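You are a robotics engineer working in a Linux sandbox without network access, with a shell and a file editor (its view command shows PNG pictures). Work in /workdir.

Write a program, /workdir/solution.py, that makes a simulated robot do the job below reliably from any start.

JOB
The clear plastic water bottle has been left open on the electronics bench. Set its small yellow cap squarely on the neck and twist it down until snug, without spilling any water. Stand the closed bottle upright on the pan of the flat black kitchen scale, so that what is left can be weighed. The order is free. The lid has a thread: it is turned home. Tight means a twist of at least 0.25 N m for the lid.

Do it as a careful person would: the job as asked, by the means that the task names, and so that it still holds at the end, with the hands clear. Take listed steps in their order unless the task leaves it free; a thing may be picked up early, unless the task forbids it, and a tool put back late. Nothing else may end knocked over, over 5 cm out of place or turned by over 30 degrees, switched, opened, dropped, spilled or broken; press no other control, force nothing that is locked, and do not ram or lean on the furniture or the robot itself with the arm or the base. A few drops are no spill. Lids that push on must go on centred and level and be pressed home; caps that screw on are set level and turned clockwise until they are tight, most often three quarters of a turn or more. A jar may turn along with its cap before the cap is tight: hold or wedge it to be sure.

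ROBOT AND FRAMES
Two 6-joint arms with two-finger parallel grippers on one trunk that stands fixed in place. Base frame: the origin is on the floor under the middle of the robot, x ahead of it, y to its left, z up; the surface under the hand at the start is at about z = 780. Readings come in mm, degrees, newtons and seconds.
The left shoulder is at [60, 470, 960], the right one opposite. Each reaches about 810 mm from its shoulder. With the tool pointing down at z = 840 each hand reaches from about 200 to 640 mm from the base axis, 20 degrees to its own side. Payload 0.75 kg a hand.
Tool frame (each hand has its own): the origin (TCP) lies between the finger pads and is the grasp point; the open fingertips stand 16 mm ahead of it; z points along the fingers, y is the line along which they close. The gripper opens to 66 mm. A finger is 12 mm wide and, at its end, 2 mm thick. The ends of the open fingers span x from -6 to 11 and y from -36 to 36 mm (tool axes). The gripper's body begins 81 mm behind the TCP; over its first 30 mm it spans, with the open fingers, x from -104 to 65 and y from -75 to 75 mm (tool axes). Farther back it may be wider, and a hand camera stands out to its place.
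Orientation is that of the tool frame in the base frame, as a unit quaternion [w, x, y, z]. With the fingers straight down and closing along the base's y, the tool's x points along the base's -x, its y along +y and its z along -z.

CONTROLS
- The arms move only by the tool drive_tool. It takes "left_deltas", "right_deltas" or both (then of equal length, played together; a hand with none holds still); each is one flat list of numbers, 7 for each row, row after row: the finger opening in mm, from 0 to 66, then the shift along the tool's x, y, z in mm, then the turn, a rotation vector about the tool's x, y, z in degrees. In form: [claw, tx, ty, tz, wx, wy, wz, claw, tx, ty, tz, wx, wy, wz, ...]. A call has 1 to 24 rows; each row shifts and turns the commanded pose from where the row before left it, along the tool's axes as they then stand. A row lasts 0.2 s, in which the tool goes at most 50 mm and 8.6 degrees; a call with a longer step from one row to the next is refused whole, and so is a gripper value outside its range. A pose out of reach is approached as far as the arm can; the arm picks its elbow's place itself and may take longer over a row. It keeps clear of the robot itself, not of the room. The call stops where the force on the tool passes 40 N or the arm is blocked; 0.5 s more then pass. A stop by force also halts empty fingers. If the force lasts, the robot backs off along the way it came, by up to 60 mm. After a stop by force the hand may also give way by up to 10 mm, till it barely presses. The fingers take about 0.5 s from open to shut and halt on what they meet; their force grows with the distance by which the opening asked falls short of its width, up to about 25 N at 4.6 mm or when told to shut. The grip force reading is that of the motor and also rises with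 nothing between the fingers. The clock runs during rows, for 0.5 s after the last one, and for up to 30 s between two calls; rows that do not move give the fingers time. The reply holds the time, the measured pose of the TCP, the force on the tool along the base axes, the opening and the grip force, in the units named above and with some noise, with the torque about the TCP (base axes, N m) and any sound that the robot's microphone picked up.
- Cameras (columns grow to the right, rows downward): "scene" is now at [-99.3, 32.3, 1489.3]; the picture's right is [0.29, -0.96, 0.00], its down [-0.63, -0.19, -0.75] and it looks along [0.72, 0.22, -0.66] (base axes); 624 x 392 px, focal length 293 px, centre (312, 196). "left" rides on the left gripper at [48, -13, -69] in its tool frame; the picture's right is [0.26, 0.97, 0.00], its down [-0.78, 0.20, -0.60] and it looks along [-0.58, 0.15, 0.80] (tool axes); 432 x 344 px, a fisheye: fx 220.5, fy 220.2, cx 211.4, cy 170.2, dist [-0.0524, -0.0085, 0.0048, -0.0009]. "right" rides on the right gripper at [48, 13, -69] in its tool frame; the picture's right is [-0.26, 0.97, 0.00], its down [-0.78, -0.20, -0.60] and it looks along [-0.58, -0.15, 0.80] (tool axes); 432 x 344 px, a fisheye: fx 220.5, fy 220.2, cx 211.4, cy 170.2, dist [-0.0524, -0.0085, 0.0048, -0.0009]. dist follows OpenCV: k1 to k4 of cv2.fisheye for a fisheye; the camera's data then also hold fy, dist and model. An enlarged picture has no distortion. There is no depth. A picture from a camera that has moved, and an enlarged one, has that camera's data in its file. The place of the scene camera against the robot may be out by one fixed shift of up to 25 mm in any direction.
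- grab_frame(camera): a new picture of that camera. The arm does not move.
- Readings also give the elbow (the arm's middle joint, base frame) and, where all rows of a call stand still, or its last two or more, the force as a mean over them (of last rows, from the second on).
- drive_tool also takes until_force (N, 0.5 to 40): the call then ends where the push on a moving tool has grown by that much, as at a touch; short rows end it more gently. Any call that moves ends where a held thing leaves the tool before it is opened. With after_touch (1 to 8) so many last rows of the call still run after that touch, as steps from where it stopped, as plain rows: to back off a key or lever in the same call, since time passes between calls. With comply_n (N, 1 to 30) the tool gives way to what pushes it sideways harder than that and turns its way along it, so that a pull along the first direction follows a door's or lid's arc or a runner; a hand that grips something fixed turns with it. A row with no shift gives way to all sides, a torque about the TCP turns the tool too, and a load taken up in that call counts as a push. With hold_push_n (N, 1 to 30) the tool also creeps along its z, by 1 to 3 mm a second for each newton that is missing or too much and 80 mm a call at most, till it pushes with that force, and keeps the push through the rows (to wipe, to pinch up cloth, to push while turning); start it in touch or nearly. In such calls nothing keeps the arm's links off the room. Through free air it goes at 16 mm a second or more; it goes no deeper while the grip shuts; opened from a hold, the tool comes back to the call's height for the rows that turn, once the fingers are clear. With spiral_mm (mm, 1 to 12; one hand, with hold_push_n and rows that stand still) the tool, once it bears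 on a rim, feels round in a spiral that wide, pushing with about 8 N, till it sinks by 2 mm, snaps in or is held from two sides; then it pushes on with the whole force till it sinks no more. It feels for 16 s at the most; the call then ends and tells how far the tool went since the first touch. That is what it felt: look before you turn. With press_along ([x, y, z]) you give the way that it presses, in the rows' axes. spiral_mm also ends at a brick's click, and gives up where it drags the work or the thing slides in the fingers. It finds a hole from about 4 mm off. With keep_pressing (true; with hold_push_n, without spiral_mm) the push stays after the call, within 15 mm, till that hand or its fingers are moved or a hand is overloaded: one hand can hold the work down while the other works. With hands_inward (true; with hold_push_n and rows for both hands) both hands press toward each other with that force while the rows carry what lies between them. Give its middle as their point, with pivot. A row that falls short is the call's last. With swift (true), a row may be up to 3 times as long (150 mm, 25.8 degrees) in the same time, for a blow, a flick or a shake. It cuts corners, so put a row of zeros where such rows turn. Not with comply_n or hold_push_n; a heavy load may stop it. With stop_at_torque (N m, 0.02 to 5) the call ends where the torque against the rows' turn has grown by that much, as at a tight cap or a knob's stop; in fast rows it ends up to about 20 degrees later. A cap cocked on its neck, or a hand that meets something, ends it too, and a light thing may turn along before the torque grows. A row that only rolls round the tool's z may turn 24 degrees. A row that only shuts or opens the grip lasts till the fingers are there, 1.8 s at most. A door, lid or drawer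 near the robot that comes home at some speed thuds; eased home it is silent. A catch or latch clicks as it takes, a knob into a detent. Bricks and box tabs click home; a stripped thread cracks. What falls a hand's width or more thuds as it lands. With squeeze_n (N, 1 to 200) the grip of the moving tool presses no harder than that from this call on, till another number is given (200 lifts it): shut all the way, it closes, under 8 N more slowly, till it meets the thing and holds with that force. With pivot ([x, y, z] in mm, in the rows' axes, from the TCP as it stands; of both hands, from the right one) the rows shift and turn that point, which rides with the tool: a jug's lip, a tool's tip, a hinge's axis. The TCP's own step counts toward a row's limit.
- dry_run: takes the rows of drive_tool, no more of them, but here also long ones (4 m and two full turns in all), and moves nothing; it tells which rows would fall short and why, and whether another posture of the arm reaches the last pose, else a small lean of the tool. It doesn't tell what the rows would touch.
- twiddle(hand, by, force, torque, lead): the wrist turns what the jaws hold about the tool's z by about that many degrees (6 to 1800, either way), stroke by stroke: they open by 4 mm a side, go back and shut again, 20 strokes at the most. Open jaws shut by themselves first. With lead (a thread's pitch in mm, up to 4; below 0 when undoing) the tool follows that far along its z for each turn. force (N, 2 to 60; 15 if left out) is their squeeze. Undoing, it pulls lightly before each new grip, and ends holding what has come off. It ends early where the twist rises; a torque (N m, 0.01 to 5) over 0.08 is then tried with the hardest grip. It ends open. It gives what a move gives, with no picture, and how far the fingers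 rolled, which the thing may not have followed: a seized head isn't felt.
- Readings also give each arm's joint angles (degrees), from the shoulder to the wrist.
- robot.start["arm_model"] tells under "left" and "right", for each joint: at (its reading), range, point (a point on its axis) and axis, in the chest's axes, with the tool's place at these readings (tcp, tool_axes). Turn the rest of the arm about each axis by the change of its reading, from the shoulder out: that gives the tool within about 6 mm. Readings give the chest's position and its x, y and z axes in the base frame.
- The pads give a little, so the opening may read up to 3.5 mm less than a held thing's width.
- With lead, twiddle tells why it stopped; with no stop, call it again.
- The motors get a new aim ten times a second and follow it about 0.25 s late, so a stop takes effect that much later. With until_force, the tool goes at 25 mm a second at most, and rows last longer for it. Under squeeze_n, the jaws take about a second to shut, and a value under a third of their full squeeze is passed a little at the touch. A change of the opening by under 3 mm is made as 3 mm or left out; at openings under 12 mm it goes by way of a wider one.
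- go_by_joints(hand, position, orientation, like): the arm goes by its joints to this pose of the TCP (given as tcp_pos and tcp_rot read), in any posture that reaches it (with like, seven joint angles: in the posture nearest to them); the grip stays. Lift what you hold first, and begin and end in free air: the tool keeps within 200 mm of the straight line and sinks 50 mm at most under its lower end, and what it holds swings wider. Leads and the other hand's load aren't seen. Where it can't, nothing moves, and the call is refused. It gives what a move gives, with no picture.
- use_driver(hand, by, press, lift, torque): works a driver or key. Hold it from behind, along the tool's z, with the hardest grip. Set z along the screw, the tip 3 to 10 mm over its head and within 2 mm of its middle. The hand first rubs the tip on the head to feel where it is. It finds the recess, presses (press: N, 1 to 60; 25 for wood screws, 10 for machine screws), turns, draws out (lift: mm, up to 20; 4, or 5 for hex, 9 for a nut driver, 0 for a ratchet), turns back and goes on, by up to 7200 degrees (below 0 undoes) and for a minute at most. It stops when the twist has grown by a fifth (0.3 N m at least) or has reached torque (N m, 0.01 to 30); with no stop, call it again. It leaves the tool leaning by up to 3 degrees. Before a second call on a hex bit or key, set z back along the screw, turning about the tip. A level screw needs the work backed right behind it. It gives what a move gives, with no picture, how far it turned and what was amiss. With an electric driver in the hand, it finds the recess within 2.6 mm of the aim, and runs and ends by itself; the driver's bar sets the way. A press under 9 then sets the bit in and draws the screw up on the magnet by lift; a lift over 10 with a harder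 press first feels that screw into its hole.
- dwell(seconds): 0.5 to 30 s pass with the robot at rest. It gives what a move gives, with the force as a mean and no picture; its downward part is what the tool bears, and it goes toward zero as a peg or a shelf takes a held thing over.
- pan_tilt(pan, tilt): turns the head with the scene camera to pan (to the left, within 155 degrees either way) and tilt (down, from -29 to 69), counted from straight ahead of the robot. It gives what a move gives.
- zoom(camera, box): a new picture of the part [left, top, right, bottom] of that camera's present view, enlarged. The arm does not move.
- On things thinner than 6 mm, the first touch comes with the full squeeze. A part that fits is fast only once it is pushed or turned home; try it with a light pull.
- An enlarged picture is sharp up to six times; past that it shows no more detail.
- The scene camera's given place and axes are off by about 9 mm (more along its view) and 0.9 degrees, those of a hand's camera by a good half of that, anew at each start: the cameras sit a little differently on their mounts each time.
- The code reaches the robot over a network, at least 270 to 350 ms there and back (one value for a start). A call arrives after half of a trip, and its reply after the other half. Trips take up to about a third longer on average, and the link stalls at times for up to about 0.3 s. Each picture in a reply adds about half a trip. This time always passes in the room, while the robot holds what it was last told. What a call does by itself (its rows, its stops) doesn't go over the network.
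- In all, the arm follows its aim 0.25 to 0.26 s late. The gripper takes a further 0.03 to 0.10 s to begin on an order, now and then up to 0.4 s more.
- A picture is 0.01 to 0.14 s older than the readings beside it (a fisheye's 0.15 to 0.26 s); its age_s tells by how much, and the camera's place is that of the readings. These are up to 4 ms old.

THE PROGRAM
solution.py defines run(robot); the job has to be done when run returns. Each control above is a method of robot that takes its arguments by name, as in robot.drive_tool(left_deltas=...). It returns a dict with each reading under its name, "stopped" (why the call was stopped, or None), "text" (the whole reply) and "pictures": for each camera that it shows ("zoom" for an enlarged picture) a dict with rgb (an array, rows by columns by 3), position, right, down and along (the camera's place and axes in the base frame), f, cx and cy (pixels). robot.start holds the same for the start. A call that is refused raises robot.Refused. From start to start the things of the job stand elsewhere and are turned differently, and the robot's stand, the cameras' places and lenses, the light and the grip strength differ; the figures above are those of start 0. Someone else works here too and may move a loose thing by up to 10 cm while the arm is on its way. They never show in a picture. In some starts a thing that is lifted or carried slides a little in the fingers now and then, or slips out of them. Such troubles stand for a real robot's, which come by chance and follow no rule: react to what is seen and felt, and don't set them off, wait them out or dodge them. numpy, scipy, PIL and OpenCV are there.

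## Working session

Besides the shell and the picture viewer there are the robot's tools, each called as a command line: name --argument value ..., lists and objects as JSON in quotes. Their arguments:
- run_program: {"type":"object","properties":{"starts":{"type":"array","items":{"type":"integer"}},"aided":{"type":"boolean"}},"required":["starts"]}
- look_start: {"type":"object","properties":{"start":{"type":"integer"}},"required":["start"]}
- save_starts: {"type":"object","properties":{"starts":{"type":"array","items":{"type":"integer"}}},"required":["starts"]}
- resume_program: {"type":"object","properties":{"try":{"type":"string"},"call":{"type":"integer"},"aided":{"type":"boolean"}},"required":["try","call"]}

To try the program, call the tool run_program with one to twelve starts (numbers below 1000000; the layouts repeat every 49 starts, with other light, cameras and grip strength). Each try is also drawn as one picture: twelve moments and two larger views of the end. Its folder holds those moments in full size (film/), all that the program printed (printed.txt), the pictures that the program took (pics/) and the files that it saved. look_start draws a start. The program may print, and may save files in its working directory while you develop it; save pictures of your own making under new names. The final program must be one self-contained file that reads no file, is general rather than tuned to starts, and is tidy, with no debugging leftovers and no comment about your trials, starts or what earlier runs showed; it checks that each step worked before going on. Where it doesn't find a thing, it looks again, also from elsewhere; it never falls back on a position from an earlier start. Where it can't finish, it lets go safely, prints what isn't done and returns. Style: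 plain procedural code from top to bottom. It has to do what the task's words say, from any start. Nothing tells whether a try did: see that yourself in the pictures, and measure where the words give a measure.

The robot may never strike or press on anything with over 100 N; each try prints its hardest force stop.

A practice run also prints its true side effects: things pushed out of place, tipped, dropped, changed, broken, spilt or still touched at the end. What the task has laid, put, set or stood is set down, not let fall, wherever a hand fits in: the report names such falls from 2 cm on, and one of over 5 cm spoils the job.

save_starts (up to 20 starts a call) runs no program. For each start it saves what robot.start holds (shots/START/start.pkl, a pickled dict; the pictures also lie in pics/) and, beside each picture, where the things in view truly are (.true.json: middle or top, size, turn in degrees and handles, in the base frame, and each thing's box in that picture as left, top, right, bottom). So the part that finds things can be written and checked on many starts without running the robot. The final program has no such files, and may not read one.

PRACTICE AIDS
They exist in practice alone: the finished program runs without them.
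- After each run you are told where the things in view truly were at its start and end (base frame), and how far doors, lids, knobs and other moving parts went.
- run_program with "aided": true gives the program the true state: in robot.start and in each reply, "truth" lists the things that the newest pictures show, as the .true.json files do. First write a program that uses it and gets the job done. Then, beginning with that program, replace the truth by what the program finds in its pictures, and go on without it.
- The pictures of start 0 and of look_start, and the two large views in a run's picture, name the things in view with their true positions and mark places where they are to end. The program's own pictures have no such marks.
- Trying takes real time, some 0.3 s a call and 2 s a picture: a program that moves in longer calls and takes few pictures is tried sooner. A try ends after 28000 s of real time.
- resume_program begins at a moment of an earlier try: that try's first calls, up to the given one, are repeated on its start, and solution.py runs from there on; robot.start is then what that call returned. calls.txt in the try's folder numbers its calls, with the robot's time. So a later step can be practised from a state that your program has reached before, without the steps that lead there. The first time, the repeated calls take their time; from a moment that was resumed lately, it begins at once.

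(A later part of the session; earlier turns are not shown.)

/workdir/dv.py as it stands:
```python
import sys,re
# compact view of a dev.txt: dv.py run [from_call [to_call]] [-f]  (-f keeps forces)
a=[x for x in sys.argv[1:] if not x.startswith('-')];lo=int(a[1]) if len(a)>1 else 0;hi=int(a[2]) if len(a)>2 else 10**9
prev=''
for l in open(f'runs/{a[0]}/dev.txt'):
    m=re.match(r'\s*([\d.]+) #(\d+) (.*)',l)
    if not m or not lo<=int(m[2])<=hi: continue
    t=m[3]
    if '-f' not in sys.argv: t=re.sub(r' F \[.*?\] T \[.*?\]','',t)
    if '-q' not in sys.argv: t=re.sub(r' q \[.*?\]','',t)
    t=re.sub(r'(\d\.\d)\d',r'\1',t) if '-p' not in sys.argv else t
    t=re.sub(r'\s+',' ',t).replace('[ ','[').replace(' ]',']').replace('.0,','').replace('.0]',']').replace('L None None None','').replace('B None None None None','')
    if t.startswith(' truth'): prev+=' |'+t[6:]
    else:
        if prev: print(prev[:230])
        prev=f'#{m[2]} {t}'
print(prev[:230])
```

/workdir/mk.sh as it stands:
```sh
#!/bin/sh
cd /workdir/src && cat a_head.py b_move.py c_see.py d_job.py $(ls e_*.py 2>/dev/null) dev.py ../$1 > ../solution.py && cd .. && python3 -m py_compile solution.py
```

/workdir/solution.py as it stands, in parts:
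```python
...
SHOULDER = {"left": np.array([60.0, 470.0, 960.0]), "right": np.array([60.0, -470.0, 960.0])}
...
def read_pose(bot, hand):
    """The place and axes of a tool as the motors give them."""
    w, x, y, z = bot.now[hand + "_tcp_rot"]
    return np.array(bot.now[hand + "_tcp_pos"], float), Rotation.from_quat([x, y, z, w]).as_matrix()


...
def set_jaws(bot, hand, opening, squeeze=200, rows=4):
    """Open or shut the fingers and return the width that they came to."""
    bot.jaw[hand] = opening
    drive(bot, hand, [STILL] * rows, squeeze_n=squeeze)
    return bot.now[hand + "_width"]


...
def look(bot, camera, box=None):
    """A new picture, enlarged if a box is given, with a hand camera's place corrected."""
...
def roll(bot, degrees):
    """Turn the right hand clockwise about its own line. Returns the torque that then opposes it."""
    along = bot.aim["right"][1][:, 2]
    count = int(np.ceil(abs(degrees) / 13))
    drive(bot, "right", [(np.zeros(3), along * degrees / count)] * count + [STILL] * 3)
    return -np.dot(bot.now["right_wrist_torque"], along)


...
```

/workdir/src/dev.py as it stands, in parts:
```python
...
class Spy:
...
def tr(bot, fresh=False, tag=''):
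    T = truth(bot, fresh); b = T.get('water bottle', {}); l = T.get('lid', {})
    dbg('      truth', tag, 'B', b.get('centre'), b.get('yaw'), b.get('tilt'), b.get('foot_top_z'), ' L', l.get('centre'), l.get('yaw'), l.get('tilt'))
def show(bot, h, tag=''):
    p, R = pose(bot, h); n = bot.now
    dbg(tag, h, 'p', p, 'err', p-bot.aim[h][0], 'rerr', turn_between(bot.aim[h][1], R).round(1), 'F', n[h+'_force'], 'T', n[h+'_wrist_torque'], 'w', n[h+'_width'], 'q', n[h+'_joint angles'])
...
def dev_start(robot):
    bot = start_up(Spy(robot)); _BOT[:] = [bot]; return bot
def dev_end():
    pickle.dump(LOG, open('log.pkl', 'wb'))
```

View /workdir/view/m.png

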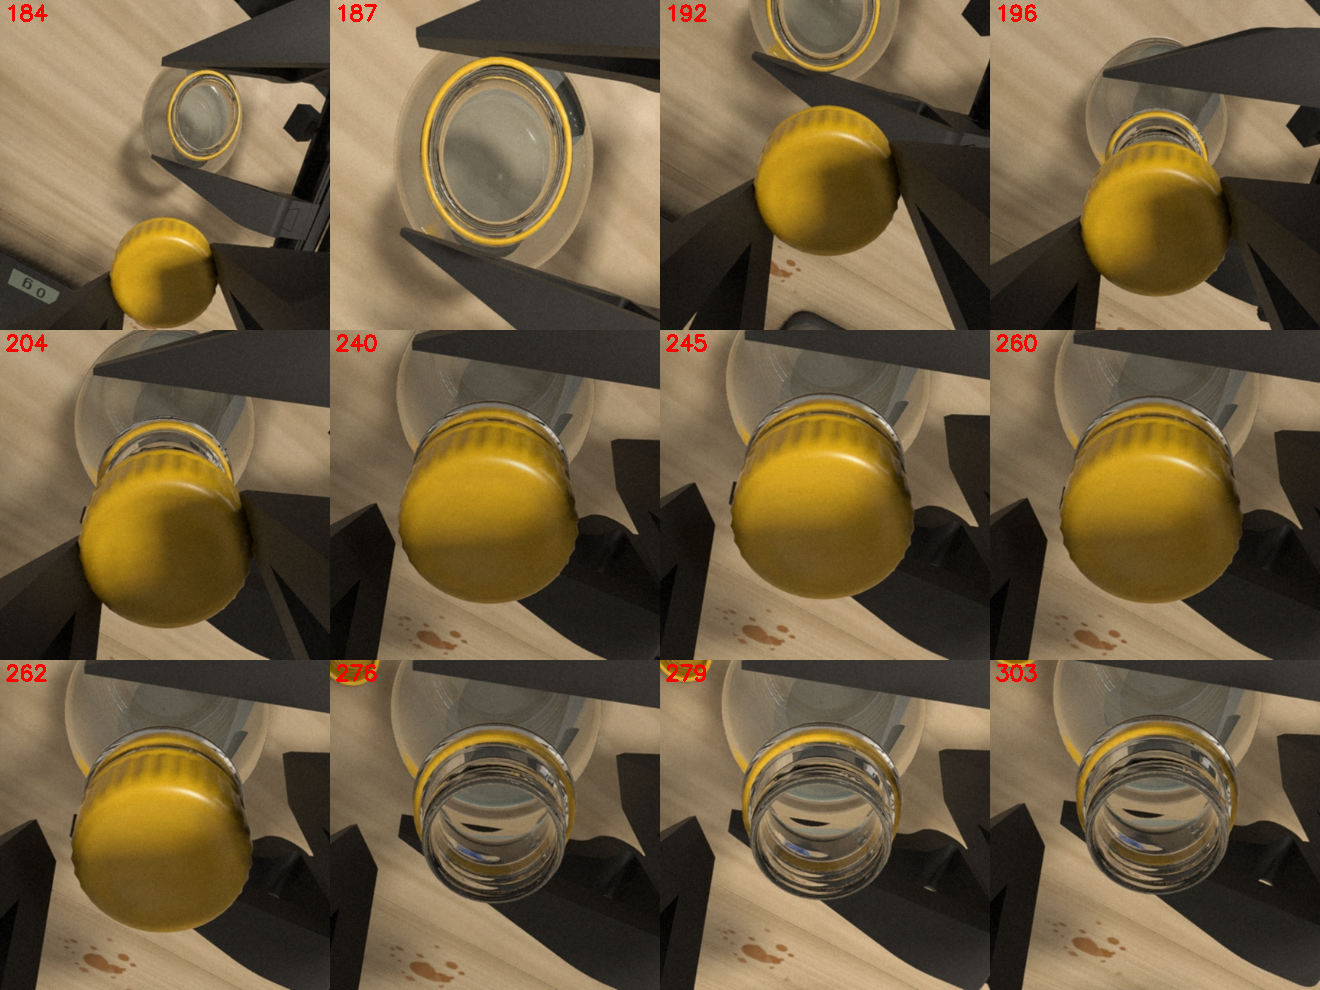

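```bash
cd /workdir; cp solution.py final_v1.py; cat > e25.py <<'EOF'
def run(robot):
  bot = dev_start(robot) if 'right' in robot.start.get('pictures', {}) and 'left' in robot.start['pictures'] else None
  if bot is None:
    bot = SimpleNamespace(robot=Spy(robot), now=robot.start, aim={}, jaw={'left': 0, 'right': 48}, lean={h: np.eye(3) for h in SHOULDER}, mount_error={h: np.zeros(3) for h in SHOULDER}, capped=False); _BOT[:] = [bot]
    for h in SHOULDER: bot.aim[h] = read_pose(bot, h)
  def note(tag):
    show(bot, 'right', tag); look(bot, 'right', [130, 70, 300, 240]); tr(bot)
  note('start'); show(bot, 'left')
  set_jaws(bot, "right", 0, squeeze=8, rows=6); note('soft')
  set_jaws(bot, "right", 0); note('hard')
  for i in range(7):
    t = roll(bot, 13); note('roll %d %.2f' % (i, t))
  set_jaws(bot, 'right', 48); note('open')
  roll(bot, -91); note('back')
  dev_end()
EOF
./mk.sh e25.py && echo ok
```

```text
ok
```

resume_program --try "039_start114" --call 227 --aided true

```text
start 114: the program ran to its end; ended at 351 s after 23 calls; force stops 0; side effects: bottle is still touched; picture: runs/040_start114/film.png
truly, at the start (base frame, mm): water bottle middle [453.0, -68.0, 886.0], turned 71.0 degrees; kitchen scale pan top [675.0, -190.0, 798.0], turned -90.0 degrees; lid middle [450.0, -150.0, 786.0], turned -90.0 degrees
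truly, at the end (base frame, mm): water bottle middle [330.0, -128.0, 887.0], turned 62.0 degrees; lid middle [331.0, -129.0, 993.0], turned 112.0 degrees; kitchen scale tare button middle [571.0, -245.0, 799.0], slid to -0.0 (shut 0.0, open 2.0); kitchen scale middle [657.0, -190.0, 789.0], turned -90.0 degrees; radio transmitter middle [649.0, 90.0, 800.0], turned -90.0 degrees
truly, parts that move: kitchen scale tare button slides from 0 (shut) to 2 (open) mm: -0 at the start, -0 to -0 on the way, -0 at the end
```

```bash
cd /workdir && ls && python3 dv.py 040_start114 -f | head -150
```

```text
__pycache__
an1.py
an10.py
an2.py
an3.py
an4.py
an5.py
an6.py
an7.py
an8.py
an9.py
cv.py
dv.py
e1.py
e10.py
e11.py
e12.py
e13.py
e14.py
e15.py
e16.py
e17.py
e18.py
e19.py
e2.py
e20.py
e21.py
e22.py
e23.py
e24.py
e25.py
e3.py
e4.py
e5.py
e6.py
e7.py
e8.py
e9.py
ed.py
ev.py
final.py
final_v1.py
kin.py
ld.py
lib0.py
lk.py
lk2.py
mk.sh
mont.py
pics
plot.py
runs
sc1.py
shots
solution.py
src
src_v1
src_v2
src_v3
start0
t1.py
t10.py
t11.py
t12.py
t2.py
t3.py
t4.py
t5.py
t6.py
t7.py
t8.py
t9.py
tw.py
view
vis0.py
wv.py
#0 start right p [329.8 -120.2 997.3] err [0. 0. 0.] rerr [0. 0. 0.] F [12.5, 16.9, 4.4] T [-0.3, 0.3, 0] w 48.1 | B [331 -128 887] 62.0 1 [780 994] L [331 -129 993] -157.0 1
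#1  left p [343.8 -132.6 949.4] err [0. 0. 0.] rerr [0. 0. 0.] F [-0.4, 2.2, 8] T [0.2, 0 0] w 37.0
#2 soft right p [329.2 -120.5 997.8] err [-0.6 -0.3 0.5] rerr [0.1 0.1 0.] F [1.8, 2.5, 0.2] T [0.2, -0.3, 0] w 30.7 | B [330 -128 887] 62.0 1 [780 994] L [331 -129 994] -157.0 1
#4 hard right p [329.4 -120.9 998.8] err [-0.4 -0.7 1.5] rerr [-0.1 -0.1 -0.] F [-0.3, -0.4, -0.6] T [0.4, -0.1, 0] w 30.0 | B [330 -128 887] 62.0 1 [780 994] L [331 -129 995] -157.0 1
#6 roll 0 0.0 right p [329.5 -120.8 999.3] err [-0.3 -0.6 2.] rerr [-0.1 -0.1 0.2] F [6 8.7, 0.6] T [-0.3, 0.2, 0] w 30.0 | B [330 -128 887] 62.0 1 [780 994] L [331 -129 995] -170.0 1
#8 roll 1 0.0 right p [329.4 -121. 999.4] err [-0.4 -0.8 2.1] rerr [-0.1 -0.2 0.1] F [6 7.3, 0.6] T [-0.2, 0.2, 0] w 30.0 | B [330 -128 887] 62.0 1 [780 994] L [331 -129 995] 177.0 1
#10 roll 2 0.0 right p [329.5 -120.7 999.7] err [-0.3 -0.5 2.4] rerr [0.1 -0.2 0.2] F [7.2, 9.3, 2.6] T [-0.3, 0.3, 0] w 30.0 | B [330 -128 887] 62.0 1 [780 994] L [331 -129 996] 164.0 1
#12 roll 3 0.1 right p [329.5 -120.9 999.9] err [-0.3 -0.7 2.6] rerr [0.2 -0.1 0.1] F [4.6, 5.3, -1.4] T [-0.1, -0 0.1] w 30.0 | B [330 -128 887] 62.0 1 [780 994] L [331 -129 996] 151.0 1
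#14 roll 4 0.0 right p [329.9 -121.3 1000.2] err [0.1 -1.1 2.9] rerr [0.1 -0.2 0.1] F [2.1, 2.6, -2.7] T [0.1, -0 0] w 30.0 | B [330 -128 887] 62.0 1 [780 994] L [331 -128 996] 138.0 1
#16 roll 5 0.0 right p [330.2 -121.6 1000.7] err [0.4 -1.4 3.4] rerr [0.2 -0.3 -0.] F [2.8, 2.6, -2.7] T [0.2, -0 0] w 30.0 | B [330 -128 887] 62.0 1 [780 994] L [331 -129 997] 125.0 1
#18 roll 6 0.0 right p [330.1 -121.5 1001.] err [0.3 -1.3 3.7] rerr [0.1 -0.3 -0.2] F [8.2, 9.4, 3.2] T [-0.3, 0.2, 0] w 30.0 | B [330 -128 887] 62.0 1 [780 994] L [331 -128 997] 112.0 1
#20 open right p [329.9 -121.5 1001.2] err [0.1 -1.3 3.9] rerr [0.1 -0.3 -0.] F [2.3, 3.3, -2] T [0.1, -0.1, 0] w 48.1 | B [330 -128 887] 62.0 1 [780 994] L [331 -129 993] 112.0 1
#22 back right p [329.4 -120.8 1001.4] err [-0.4 -0.6 4.1] rerr [0.4 -0.2 -0.4] F [2.7, 3.9, -0.9] T [-0.1, -0 -0] w 48.1 | B [330 -128 887] 62.0 1 [780 994] L [331 -129 993] 112.0 1
```

```bash
cd /workdir && cat final_v1.py
```

```text
"""Screw the yellow cap onto the open water bottle and stand the bottle on the kitchen scale.

The clear bottle is found by the yellow ring on its neck. The left hand holds it on the bench, while the
right hand sets the cap on and screws it down from above; the right hand then carries it to the scale.
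Units are mm, degrees, N and N m; places are in the base frame.
"""
from types import SimpleNamespace

import cv2
import numpy as np
from scipy.optimize import least_squares
from scipy.spatial.transform import Rotation

UP = np.array([0.0, 0.0, 1.0])
STILL = (np.zeros(3), np.zeros(3))

# The robot.
SHOULDER = {"left": np.array([60.0, 470.0, 960.0]), "right": np.array([60.0, -470.0, 960.0])}
WRIST_TO_TCP = 200.0
FINGER_X = 2.5                  # middle of the fingers along the tool's x
TOP_DOWN_REACH = 590.0          # from the shoulder, with the fingers straight down
MOST_SAG = 45.0                 # how far a loaded hand may stick below its aim
TRAVEL_SAG = 21.0               # how far it trails below its aim while it moves outward
SETTLING = 4.0                  # how far a lifted bottle sinks against the tool's reading

# The things.
BENCH = 780.0
CAP_RADIUS = 15.35
CAP_HEIGHT = 13.0
CAP_PROFILE = [(CAP_RADIUS, 0.3), (CAP_RADIUS, 11.3), (14.9, 12.5), (13.8, CAP_HEIGHT)]  # (radius, height)
RING_RADIUS = 15.25
RING_ABOVE_FOOT = 197.0
CAP_ABOVE_FOOT = 204.0          # base of the cap when it is screwed down
RIM_ABOVE_RING = 12.2
MOUTH_RADIUS = 11.1
BODY_BELOW_RING = 55.0
BODY_RADIUS = 29.9
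SCALE_SIZE = (220.0, 170.0)
SCALE_HEIGHT = 18.0
PAN_BEHIND_MIDDLE = 18.0
DISPLAY_BEFORE_MIDDLE = 70.0

# How far the bottle may be from the pan's middle to count as on the pan, over the scale, or near it.
ON_PAN = 35.0
ON_SCALE = 130.0
NEAR_SCALE = 195.0

# Places chosen for the reach of the arms.
WORK_SPOT = np.array([340.0, -125.0, BENCH])
SIDE_SPOT = np.array([380.0, 140.0, BENCH])
CAP_SPOT = np.array([485.0, -218.0, BENCH])
PARK = {"left": np.array([350.0, 360.0, 1100.0]), "right": np.array([330.0, -360.0, 1100.0])}
LOOK_OUTS = np.array([[390.0, -260.0, 1090.0], [330.0, -130.0, 1110.0]])
HEAD_POSES = [(0, 44), (-12, 36), (18, 48), (-18, 52), (0, 58)]

# Gripping and carrying; the bottle's grips are counted down from its ring.
NECK_GRIP = 3.0
CLOSED_GRIP = 7.0
SHOULDER_GRIP = 28.0
CAP_IN_TOOL = np.array([1.8, 0.0, 17.0])
CARRY_HEIGHT = 14.0
SCALE_CARRY_HEIGHT = 43.0
BOTTLE_STATIONS = [(110, 15), (70, 0), (35, -5)]

# Seating and screwing; views and offsets are shifts across the tool, tried in turn.
NECK_VIEWS = [(0, 0)] * 4 + [(15, 0), (0, 0), (-15, 0), (0, 0), (0, 15), (0, 0), (0, -15), (0, 0), (0, 0)]
SEAT_OFFSETS = [(0, 0), (0, 0), (-0.9, 0), (0.9, 0), (0, -0.9), (0, 0.9), (0, 0),
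                (-1.1, -1.1), (1.1, 1.1), (-1.1, 1.1), (1.1, -1.1), (-1.8, 0), (1.8, 0)]
STROKE = 91.0
HOLD_DOWN = 15.0
RISING_TWIST = 0.17
SNUG_TWIST = 0.3
FIRM_TWIST = 0.45


class GiveUp(Exception):
    """The job cannot be finished."""


# ---------------------------------------------------------------- geometry

def unit(vector):
    return vector / np.linalg.norm(vector, axis=-1, keepdims=True)


def flat(vector):
    """The horizontal part of a vector."""
    return np.array([vector[0], vector[1], 0.0])


def length(vector):
    return float(np.linalg.norm(vector))


def rotation(degrees):
    return Rotation.from_rotvec(np.radians(degrees)).as_matrix()


def turn_between(first, second):
    """The rotation vector, in base axes, that takes one orientation to the other."""
    return np.degrees(Rotation.from_matrix(second @ first.T).as_rotvec())


def outward(hand, place):
    """The level direction from a hand's shoulder to a place."""
    return unit(flat(place - SHOULDER[hand]))


def facing(hand, place, pitch):
    """Tool axes in line with the arm, with the fingers pitched down by so many degrees."""
    ahead = outward(hand, place)
    across = np.cross(UP, ahead)
    along = rotation(pitch * across) @ ahead
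    return np.column_stack([np.cross(across, along), across, along])


def within_reach(place, distance):
    """A place drawn in toward the right shoulder until it is at most that far from it, at height zero."""
    return flat(place) - max(0, length(flat(place - SHOULDER["right"])) - distance) * outward("right", place)


def circle(centre, radius, count=120):
    """Points of a level circle."""
    angles = np.linspace(0, 2 * np.pi, count, endpoint=False)
    return centre + radius * np.column_stack([np.cos(angles), np.sin(angles), 0 * angles])


# ---------------------------------------------------------------- motion

def read_pose(bot, hand):
    """The place and axes of a tool as the motors give them."""
    w, x, y, z = bot.now[hand + "_tcp_rot"]
    return np.array(bot.now[hand + "_tcp_pos"], float), Rotation.from_quat([x, y, z, w]).as_matrix()


def pose(bot, hand):
    """The place and axes of a tool, corrected for the lean that its camera has shown."""
    place, axes = read_pose(bot, hand)
    return place, bot.lean[hand] @ axes


def drive(bot, hand, steps, **options):
    """Play (shift, turn) steps given in base axes. Returns whether all of them ran."""
    for first in range(0, len(steps), 24):
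        place, axes = bot.aim[hand]
        rows = []
        for shift, turn in steps[first:first + 24]:
            rows += [bot.jaw[hand], *(shift @ axes), *(turn @ axes)]
            place, axes = place + shift, rotation(turn) @ axes
        bot.now = bot.robot.drive_tool(**{hand + "_deltas": [float(x) for x in rows]}, **options)
        reply = bot.now["text"]
        if bot.now["stopped"] or "commanded pose is now" in reply or "out of reach" in reply:
            read_place, read_axes = read_pose(bot, hand)
            bot.aim[hand] = (place if "short by 0.0 mm" in reply else read_place), read_axes
            return False
        bot.aim[hand] = place, axes
    return True


def shift_by(bot, hand, shift, turn=np.zeros(3), step=25.0, **options):
    """Shift and turn the commanded pose evenly, by at most `step` mm a row."""
    count = int(np.ceil(max(length(shift) / step, length(turn) / min(6.0, step / 3), 1)))
    return drive(bot, hand, [(shift / count, turn / count)] * count + [STILL], **options)


def move(bot, hand, place, axes, step=25.0):
    """Command a pose; joint friction leaves the tool up to about a centimetre from it."""
    aim_place, aim_axes = bot.aim[hand]
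    return shift_by(bot, hand, place - aim_place, turn_between(aim_axes, axes), step)


def nudge(bot, hand, shift):
    """Make a small shift with base, elbow and wrist alone, since the shoulder sticks by far the most."""
    place, axes = pose(bot, hand)
    across = np.cross(UP, outward(hand, place))
    hinges = np.array([UP, across, across])
    levers = place - np.array([SHOULDER[hand], bot.now[hand + "_elbow"], place - WRIST_TO_TCP * axes[:, 2]])
    angles = np.linalg.solve(np.cross(hinges, levers).T, shift)
    return shift_by(bot, hand, shift, np.degrees(angles @ hinges), step=4.0)


def reach(bot, hand, place, axes, within=1.0, step=15.0):
    """Bring the measured tool to a pose by repeated corrections. Returns whether it got there."""
    for _ in range(7):
        now_place, now_axes = pose(bot, hand)
        miss = place - now_place
        if length(miss) < within:
            return True
        if length(miss) < 6:
            nudge(bot, hand, 0.8 * miss)
        elif not shift_by(bot, hand, miss, turn_between(now_axes, axes), step):
            return False
    return length(place - pose(bot, hand)[0]) < within + 2


def is_level(bot, hand):
    """Whether the fingers point ahead rather than down."""
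    return pose(bot, hand)[1][2, 2] > -0.5


def park(bot, hand):
    """Rise clear of the bottle and go to the parking place."""
    place, axes = bot.aim[hand]
    if not is_level(bot, hand) and place[2] < 1050:
        move(bot, hand, within_reach(place, 470) + 1075 * UP, axes)
    move(bot, hand, PARK[hand], facing(hand, PARK[hand], 0 if is_level(bot, hand) else 90), step=40)


def park_level(bot, hand):
    """Go to the parking place and swing the fingers level there, with the camera under the hand."""
    park(bot, hand)
    bot.lean[hand] = np.eye(3)
    place = PARK[hand]
    axes = facing(hand, place, 0)
    x, y, z, w = (float(part) for part in Rotation.from_matrix(axes).as_quat())
    bot.now = bot.robot.go_by_joints(hand=hand, position=place.tolist(), orientation=[w, x, y, z],
                                     like=[20, -20, 0, 150, 0, -40, 0])
    bot.aim[hand] = place, axes


def set_jaws(bot, hand, opening, squeeze=200, rows=4):
    """Open or shut the fingers and return the width that they came to."""
    bot.jaw[hand] = opening
    drive(bot, hand, [STILL] * rows, squeeze_n=squeeze)
    return bot.now[hand + "_width"]


def wait(bot, seconds=0.5):
    bot.now = bot.robot.dwell(seconds=seconds)


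# ---------------------------------------------------------------- cameras

def camera_axes(picture):
    return np.array([picture["right"], picture["down"], picture["along"]])


def fisheye_gain(picture, angle):
    return 1 + sum(k * angle ** (2 * i + 2) for i, k in enumerate(picture["dist"]))


def project(picture, points):
    """The pixels at which points appear."""
    local = (points - picture["position"]) @ camera_axes(picture).T
    if picture.get("model") == "fisheye":
        radius = np.linalg.norm(local[..., :2], axis=-1, keepdims=True) + 1e-9
        angle = np.arctan2(radius, local[..., 2:])
        plane = local[..., :2] / radius * angle * fisheye_gain(picture, angle)
    else:
        plane = local[..., :2] / local[..., 2:]
    return plane * [picture["f"], picture.get("fy", picture["f"])] + [picture["cx"], picture["cy"]]


def rays(picture, pixels):
    """The unit directions in which pixels look."""
    plane = (pixels - np.array([picture["cx"], picture["cy"]])) / [picture["f"], picture.get("fy", picture["f"])]
    radius = np.linalg.norm(plane, axis=-1, keepdims=True) + 1e-9
    angle = np.arctan(radius)
    if picture.get("model") == "fisheye":
        for _ in range(8):
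            angle = radius / fisheye_gain(picture, angle)
    return np.concatenate([plane / radius * np.sin(angle), np.cos(angle)], -1) @ camera_axes(picture)


def at_height(picture, pixel, height):
    """The point at a given height that a pixel shows."""
    ray = rays(picture, pixel)
    return picture["position"] + ray * (height - picture["position"][2]) / ray[2]


def sample(image, pixels):
    """Interpolated values of a one-channel image."""
    grid = pixels.reshape(-1, pixels.shape[-2], 2).astype(np.float32)
    values = cv2.remap(image, grid[..., 0], grid[..., 1], cv2.INTER_LINEAR, borderMode=cv2.BORDER_REPLICATE)
    return values.reshape(pixels.shape[:-1])


def look(bot, camera, box=None):
    """A new picture, enlarged if a box is given, with a hand camera's place corrected."""
    if box is None:
        picture = dict(bot.robot.grab_frame(camera=camera)["pictures"][camera])
    else:
        picture = dict(bot.robot.zoom(camera=camera, box=[int(x) for x in box])["pictures"]["zoom"])
    picture["position"] = np.array(picture["position"], float)
    if camera != "scene":
        place, axes = pose(bot, camera)
        lean = bot.lean[camera]
        picture["position"] = place + lean @ (picture["position"] - place) - axes @ bot.mount_error[camera]
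        picture.update({name: lean @ picture[name] for name in ("right", "down", "along")})
    return picture


def present_view(bot, camera):
    """The data of a camera's whole view as it stands now, without taking a picture."""
    if camera == "scene":
        return bot.view["scene"]
    place, axes = pose(bot, camera)
    view = dict(bot.view[camera])
    view["position"] = place + axes @ (view["position"] - bot.mount_error[camera])
    view.update({name: axes @ view[name] for name in ("right", "down", "along")})
    return view


def close_up(bot, camera, place, radius):
    """An enlarged picture of a ball of that radius round a place."""
    view = present_view(bot, camera)
    size = np.array(view["rgb"].shape[1::-1])
    half = view["f"] * radius / length(place - view["position"])
    half = np.clip(half, size.min() / 12, size.min() / 2) * (size / size.min() if camera == "scene" else 1)
    middle = np.clip(project(view, place), half, size - half)
    return look(bot, camera, [*(middle - half), *(middle + half)])


def calibrate_camera(bot, hand):
    """Find how a hand's camera sits on its mount by matching the edges of the open fingertips."""
    if bot.mount_quality[hand] > 0.85:
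        return
    picture = look(bot, hand, [114, 70, 314, 210])
    place, axes = pose(bot, hand)
    points, tangents = [], []
    for side in (-1, 1):
        corners = np.array([[-7.4, 0, 5], [-4.95, 0, 16], [4.95, 0, 16], [4.95, 1.7, 16], [5.4, 9.2, 7]])
        corners = (corners + [FINGER_X, bot.now[hand + "_width"] / 2, 0]) * [1, side, 1]
        for start, end, count in zip(corners, corners[1:], (10, 12, 0, 10)):
            points += [start + share * (end - start) for share in np.linspace(0.1, 0.9, count)]
            tangents += [side * (end - start)] * count
    points = place + np.array(points) @ axes.T
    normals = unit(project(picture, points + 0.01 * np.array(tangents) @ axes.T) - project(picture, points))
    normals = normals @ [[0, -1], [1, 0]]
    error = np.zeros(3)
    for span, count, blur in ((10, 27, 0.55), (1.2, 11, 0.25), (0.3, 9, 0.2)):
        ticks = np.linspace(-span, span, count)
        trials = error + np.stack(np.meshgrid(ticks, ticks, 1.8 * ticks), -1).reshape(-1, 3) @ camera_axes(picture)
        pixels = project(picture, points + trials[:, None])
        blur *= picture["f"] / 100
        grey = np.log(cv2.GaussianBlur(picture["rgb"].astype(np.float32).mean(2), (0, 0), 0.8 * blur) + 8)
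        contrast = sample(grey, pixels + 1.3 * blur * normals) - sample(grey, pixels - 1.3 * blur * normals)
        best = np.sqrt(contrast.clip(0)).mean(1).argmax()
        error = trials[best]
    quality = np.mean(contrast[best] > 0.15)
    if quality > bot.mount_quality[hand]:
        bot.mount_error[hand] = bot.mount_error[hand] + error @ axes
        bot.mount_quality[hand] = quality


# ---------------------------------------------------------------- yellow things

def yellowness(picture):
    """How pure the yellow of each pixel is (0 to 1), and how much yellow light it holds."""
    red, green, blue = cv2.split(cv2.GaussianBlur(picture["rgb"].astype(np.float32), (0, 0), 0.8))
    return (np.minimum(red, green) - blue) / (green + blue + 20), green - 1.2 * blue


def yellow_patches(picture, least_area, hidden=None):
    """The pixels of each patch that has the warm yellow of cap and ring, largest first."""
    rgb = picture["rgb"].astype(float)
    mask = (yellowness(picture)[0] > 0.26).astype(np.uint8)
    if hidden is not None:
        cv2.fillConvexPoly(mask, cv2.convexHull(project(picture, hidden).astype(np.int32)), 0)
    count, labels, stats, _ = cv2.connectedComponentsWithStats(mask)
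< truncated lines 361-831 >
...bot, seen) < 122:
            return False
        settled = length(seen - base) < 5 + rise / 3 and (rise > 50 or pitch_for(seen) <= pitch_for(base))
        stations = stations[1:] if settled else [(75, 0), (42, 0)]
        pitch, base = pitch_for(base), seen
        if not stations:
            break
    else:
        return False
    set_jaws(bot, "right", 50, rows=1)
    for rise in (26, 18):
        reach(bot, "right", *over_cap(base, rise, pitch), 1.0, 6)
        base = fit_yellow(close_up(bot, "right", base, 24), cap_outline, base)[0]
    place, axes = pose(bot, "right")
    bot.cap_in_tool, bot.cap_pitch, bot.bench_height = (base - place) @ axes, pitch, base[2]
    set_jaws(bot, "right", 0, squeeze=8, rows=8)
    set_jaws(bot, "right", 0)
    return holds_cap(bot)


def holds_cap(bot):
    """Whether the right fingers have shut to the cap's width."""
    return bot.jaw["right"] == 0 and 24 < bot.now["right_width"] < 35


def held_cap(bot):
    """Where the base of the cap in the right hand is now."""
    place, axes = pose(bot, "right")
    return place + axes @ bot.cap_in_tool


def cap_sits_well(bot, slack):
    """Look at the held cap. Returns whether it is gripped from above and within `slack` of its proper place."""
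    if not holds_cap(bot) or bot.cap_pitch != 90:
        return False
    seen = pick_out(close_up(bot, "right", held_cap(bot) + 8 * UP, 30), cap_outline, held_cap(bot)[2])
    if seen is None:
        return False
    place, axes = pose(bot, "right")
    bot.cap_in_tool = (seen - place) @ axes
    return length(bot.cap_in_tool - CAP_IN_TOOL) < slack


def bring_cap(bot, spot, rise):
    """Take the held cap to that far above a spot of the bench."""
    axes = bot.lean["right"] @ facing("right", spot, bot.cap_pitch)
    reach(bot, "right", flat(spot) + (bot.bench_height + rise) * UP - axes @ bot.cap_in_tool, axes, 6, 12)


def put_cap_down(bot):
    """Lay the held cap beside the work spot. Returns its place, or None if it is no longer in the hand."""
    height = held_cap(bot)[2] - bot.bench_height
    bring_cap(bot, CAP_SPOT, height if height < 100 else 260)
    bring_cap(bot, CAP_SPOT, 25)
    set_down(bot, "right", pose(bot, "right")[0][2] - held_cap(bot)[2] + bot.bench_height - 3)
    base = held_cap(bot) if holds_cap(bot) else None
    set_jaws(bot, "right", 66)
    shift_by(bot, "right", 60 * UP, step=10)
    return base


# ---------------------------------------------------------------- setting the cap on the neck

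def round_held_cap(bot):
    """Points that enclose the held cap, to hide it when the ring is looked for."""
    return np.vstack([circle(held_cap(bot) + height * UP, CAP_RADIUS + 2.5) for height in (-2, CAP_HEIGHT + 2)])


def look_down_bottle(bot):
    """Bring the right camera over the open neck, and learn from the upright bottle how the hand truly leans.

    Returns the middle of the ring, or None.
    """
    ring = flat(pose(bot, "left")[0]) + (BENCH + RING_ABOVE_FOOT) * UP
    lens = bot.view["right"]["position"] - bot.mount_error["right"]
    near, plain_views = False, 0
    for aside in NECK_VIEWS:
        axes = bot.lean["right"] @ facing("right", ring, 90)
        reach(bot, "right", ring + (130 if near else 155) * UP - axes @ lens + axes[:, :2] @ aside, axes, 2.5, 12)
        picture = close_up(bot, "right", ring, 26 if near else 60)
        seen = pick_out(picture, ring_outline, BENCH + RING_ABOVE_FOOT, round_held_cap(bot))
        if seen is not None and near:
            axis, plain = bottle_axis(picture, seen)
            upright = rotation(np.degrees(np.cross(axis, UP)))
            place = pose(bot, "right")[0]
            bot.lean["right"] = upright @ bot.lean["right"]
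            seen = place + upright @ (seen - place)
            plain_views += plain
        near = seen is not None
        ring = seen if near else ring
        if plain_views == 2:
            break
    return ring if near else None


def measure_fit(bot, ring, span):
    """Measure the held cap and the ring in one picture. Returns the ring's middle, or None if either is unclear."""
    cap = held_cap(bot)
    picture = close_up(bot, "right", (cap + ring) / 2 + 6 * UP, 23 + 0.3 * (cap - ring)[2])
    spans = (span, span / 2, 0.8, 0.5, 0.4)
    cap, cap_share = fit_yellow(picture, cap_outline, cap, spans)
    seen, ring_share = fit_yellow(picture, ring_outline, ring, spans)
    place, axes = pose(bot, "right")
    if cap_share < 0.55 or ring_share < 0.4:
        return None
    bot.cap_in_tool = (cap - place) @ axes
    return seen


def sink_cap(bot, rim, goal):
    """Lower the cap, keeping it centred, until it is `goal` above the rim or is held up. Returns its height."""
    free_lag = -np.inf
    for _ in range(60):
        miss = rim - held_cap(bot)
        gap, aside = -miss[2], flat(miss)
        lag = pose(bot, "right")[0][2] - bot.aim["right"][0][2]
        if gap > 1.5 or free_lag == -np.inf:
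            free_lag = max(free_lag, lag)
        centred = length(aside) < 0.35 + 0.08 * max(gap - 2, 0) or gap < 0
        if gap < goal + 0.7 and centred or lag > free_lag + 3.5:
            break
        down = min(np.clip(0.4 * gap, 1.5, 5), max(gap - goal, 1.0)) if centred else 0.3 * (gap > max(goal, 1.5))
        gain = 0.3 if gap < -2 else 0.6 if length(aside) < 2 else 0.9
        nudge(bot, "right", gain * aside - down * UP)
    return gap


def raise_cap(bot, rim, height):
    """Draw the cap straight up until it is that far above the rim."""
    for _ in range(20):
        miss = rim - held_cap(bot)
        if -miss[2] > height:
            return
        nudge(bot, "right", 5 * UP + 0.5 * flat(miss))


def seat_cap(bot):
    """Set the held cap over the neck, so that it sinks onto the thread. Returns whether it sits there."""
    bring_cap(bot, CAP_SPOT, 260)
    ring = look_down_bottle(bot) if holds_cap(bot) else None
    if ring is None or not cap_sits_well(bot, 8):
        return False
    axes = bot.lean["right"] @ facing("right", ring, 90)
    reach(bot, "right", ring + (RIM_ABOVE_RING + 28) * UP - axes @ bot.cap_in_tool, axes, 2, 10)
    ring = measure_fit(bot, ring, 5)
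    for offset in SEAT_OFFSETS:
        to_rim = RIM_ABOVE_RING * UP + axes[:, :2] @ offset
        if ring is not None:
            sink_cap(bot, ring + to_rim, 8)
            ring = measure_fit(bot, ring, 3)
        if ring is None:
            break
        gap = sink_cap(bot, ring + to_rim, -12)
        if gap < -4.5:
            return True
        raise_cap(bot, ring + to_rim, 15)
    shift_by(bot, "right", 45 * UP, step=5)
    return False


# ---------------------------------------------------------------- screwing the cap down

def centre_on_cap(bot, base):
    """Bring the open fingers plumb and evenly round the cap on the neck. Returns where its base is."""
    axes = facing("right", base, 90)
    shift_by(bot, "right", np.zeros(3), turn_between(pose(bot, "right")[1], axes))
    for _ in range(2):
        seen, share = fit_yellow(close_up(bot, "right", base + 6 * UP, 26), cap_outline, base)
        if share > 0.4:
            base = seen
        reach(bot, "right", base + 12 * UP - 0.5 * axes[:, 0], axes, 0.7, 5)
    return base


def roll(bot, degrees):
    """Turn the right hand clockwise about its own line. Returns the torque that then opposes it."""
    along = bot.aim["right"][1][:, 2]
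    count = int(np.ceil(abs(degrees) / 13))
    drive(bot, "right", [(np.zeros(3), along * degrees / count)] * count + [STILL] * 3)
    return -np.dot(bot.now["right_wrist_torque"], along)


def grip_cap(bot):
    """Shut on the cap softly, so as not to push it askew, and then hard."""
    set_jaws(bot, "right", 0, squeeze=8, rows=6)
    set_jaws(bot, "right", 0)


def take_cap_off(bot, base, turned):
    """Undo a cap that has been turned by so much, and lift it off the neck."""
    for _ in range(int(turned / STROKE) + 2):
        base = centre_on_cap(bot, base)
        roll(bot, STROKE)
        grip_cap(bot)
        roll(bot, -STROKE)
        set_jaws(bot, "right", 48)
    base = centre_on_cap(bot, base)
    grip_cap(bot)
    place, axes = pose(bot, "right")
    bot.cap_in_tool = (base - place) @ axes
    raise_cap(bot, base, 45)
    if held_cap(bot)[2] < base[2] + 40:
        raise GiveUp("the cap is stuck on the neck")
    bot.seated = False


def screw_cap(bot):
    """Turn the seated cap stroke by stroke until it is tight, while the left hand holds the bottle down on the bench.

    Returns whether it ran down its thread to that; a cap that jams early or never takes is lifted off again.
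    """
    base, bot.seated = held_cap(bot), True
    set_jaws(bot, "right", 48)
    shift_by(bot, "left", -HOLD_DOWN * UP, step=4)
    friction = (np.mean([roll(bot, 10) for _ in range(3)]) - np.mean([roll(bot, -10) for _ in range(3)])) / 2
    turned, snug_at, done = 0.0, [], False
    while not done and turned < 900:
        base = centre_on_cap(bot, base)
        grip_cap(bot)
        if not holds_cap(bot):
            raise GiveUp("the cap on the neck could not be gripped")
        stroke, twist = 0.0, 0.0
        while not done and stroke < STROKE + 40 * (twist > RISING_TWIST):
            step = 4 if twist > RISING_TWIST else 13
            stroke, twist = stroke + step, roll(bot, step) - friction
            if twist > SNUG_TWIST:
                snug_at.append(turned + stroke)
            done = twist > FIRM_TWIST or len(snug_at) > 10
        turned += stroke
        set_jaws(bot, "right", 48)
        roll(bot, -stroke)
    tight = done and snug_at[0] > 150
    if not tight:
        take_cap_off(bot, base, min(turned, 450))
    shift_by(bot, "left", HOLD_DOWN * UP, step=4)
    return tight


# ---------------------------------------------------------------- the job

def find_cap(bot):
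    """The place of the cap on the bench. The bottle is moved aside if it hides the cap or is in the way."""
    set_jaws(bot, "right", 66)
    park(bot, "right")
    base = search_bench(bot, cap_outline, BENCH)
    if base is None:
        shift_bottle(bot, SIDE_SPOT, NECK_GRIP)
        base = search_bench(bot, cap_outline, BENCH)
    if base is None:
        raise GiveUp("the cap could not be found")
    base[2] = BENCH
    clear_way(bot, base)
    return base


def close_bottle(bot):
    """Hold the bottle with the left hand, and fetch the cap, seat it and screw it down with the right."""
    park(bot, "right")
    park_level(bot, "left")
    grip_bottle(bot, "left", NECK_GRIP)
    base = None
    for _ in range(10):
        if pick_cap(bot, find_cap(bot) if base is None else base):
            bring_cap(bot, held_cap(bot), 40)
            bring_cap(bot, CAP_SPOT, 40)
            if cap_sits_well(bot, 4):
                shift_bottle(bot, WORK_SPOT, SHOULDER_GRIP)
                if cap_sits_well(bot, 5) and seat_cap(bot) and screw_cap(bot):
                    bot.capped = True
                    set_jaws(bot, "right", 66)
                    park_level(bot, "right")
                    release_bottle(bot, "left")
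                    return
        base = put_cap_down(bot) if holds_cap(bot) else None
    raise GiveUp("the cap could not be set on the neck and turned tight")


def find_closed_bottle(bot):
    """The base of the cap on the closed bottle as the head sees it."""
    base = search_bench(bot, closed_outline, BENCH + CAP_ABOVE_FOOT)
    if base is None:
        raise GiveUp("the closed bottle could not be found")
    return base


def sighted(bot, base, foot):
    """Where the closed bottle is, from the head's line of sight to its cap and the height of its foot."""
    eye = bot.view["scene"]["position"]
    return flat(eye + (base - eye) * (foot + CAP_ABOVE_FOOT - eye[2]) / (base[2] - eye[2]))


def hand_offset(bot, offset, foot):
    """Look at the bottle in the right hand, to renew the offset from what the head sees to that hand's readings."""
    hand, height = pose(bot, "right")[0], foot + CAP_ABOVE_FOOT
    seen = pick_out(close_up(bot, "scene", flat(hand) + height * UP, 85), closed_outline, height)
    return offset if seen is None else flat(hand) - sighted(bot, seen, foot)


def carry_to_pan(bot, scale, base):
    """Carry the gripped bottle to the pan and set it down there, or on the bench if it slides early on the way."""
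    start = pose(bot, "right")[0]
    raised = SCALE_HEIGHT * (length(sighted(bot, base, scale.bench + SCALE_HEIGHT) - scale.pan) < ON_SCALE)
    floor = start[2] - raised
    offset = hand_offset(bot, flat(start) - sighted(bot, base, scale.bench + raised), scale.bench + raised)
    steady = lift(bot, "right")
    if steady and length(flat(scale.pan + offset - start)) < NEAR_SCALE + 60:
        steady = carry(bot, "right", flat(start) + (floor + SCALE_CARRY_HEIGHT) * UP)
    if not steady:
        set_down(bot, "right", start[2])
        return
    for _ in range(5):
        way = length(flat(scale.pan + offset - pose(bot, "right")[0]))
        if not holds(bot, "right") or way < (9 if steady else 20):
            break
        if not steady and way > NEAR_SCALE:
            set_down(bot, "right", floor)
            return
        height = floor + SCALE_CARRY_HEIGHT + (0 if steady else 10)
        steady = carry(bot, "right", scale.pan + offset + height * UP, watch=steady) and steady
        follow_scale(bot, scale)
        if steady:
            offset = hand_offset(bot, offset, scale.bench + pose(bot, "right")[0][2] - floor - SETTLING)
    set_down(bot, "right", floor + SCALE_HEIGHT)


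def weigh_bottle(bot):
    """Stand the closed bottle on the pan with the right hand, and check from the head that it is there."""
    base = find_closed_bottle(bot)
    scale = find_scale(bot, base[2] - CAP_ABOVE_FOOT)
    for _ in range(10):
        grip_bottle(bot, "right", CLOSED_GRIP)
        carry_to_pan(bot, scale, base)
        release_bottle(bot, "right")
        base = find_closed_bottle(bot)
        follow_scale(bot, scale)
        if length(sighted(bot, base, scale.bench + SCALE_HEIGHT) - scale.pan) < ON_PAN:
            return
    raise GiveUp("the bottle could not be stood on the pan")


def let_go(bot):
    """Put down whatever is still held, and take the hands clear."""
    if holds_cap(bot) and not bot.seated:
        shift_by(bot, "right", MOST_SAG * UP, step=5)
        put_cap_down(bot)
    for hand in ("right", "left"):
        if is_level(bot, hand) and bot.jaw[hand] == 0:
            set_down(bot, hand, BENCH + RING_ABOVE_FOOT)
            release_bottle(bot, hand)
        else:
            set_jaws(bot, hand, 66)
            park(bot, hand)


def run(robot):
    bot = start_up(robot)
    try:
        close_bottle(bot)
        weigh_bottle(bot)
        print("Done: the cap is tight and the bottle stands on the pan.")
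    except (GiveUp, robot.Refused) as trouble:
        undone = ("" if bot.capped else "the cap is not tight and ") + "the bottle is not on the pan"
        print(f"Not done: {undone}, because {trouble}.")
        let_go(bot)
```

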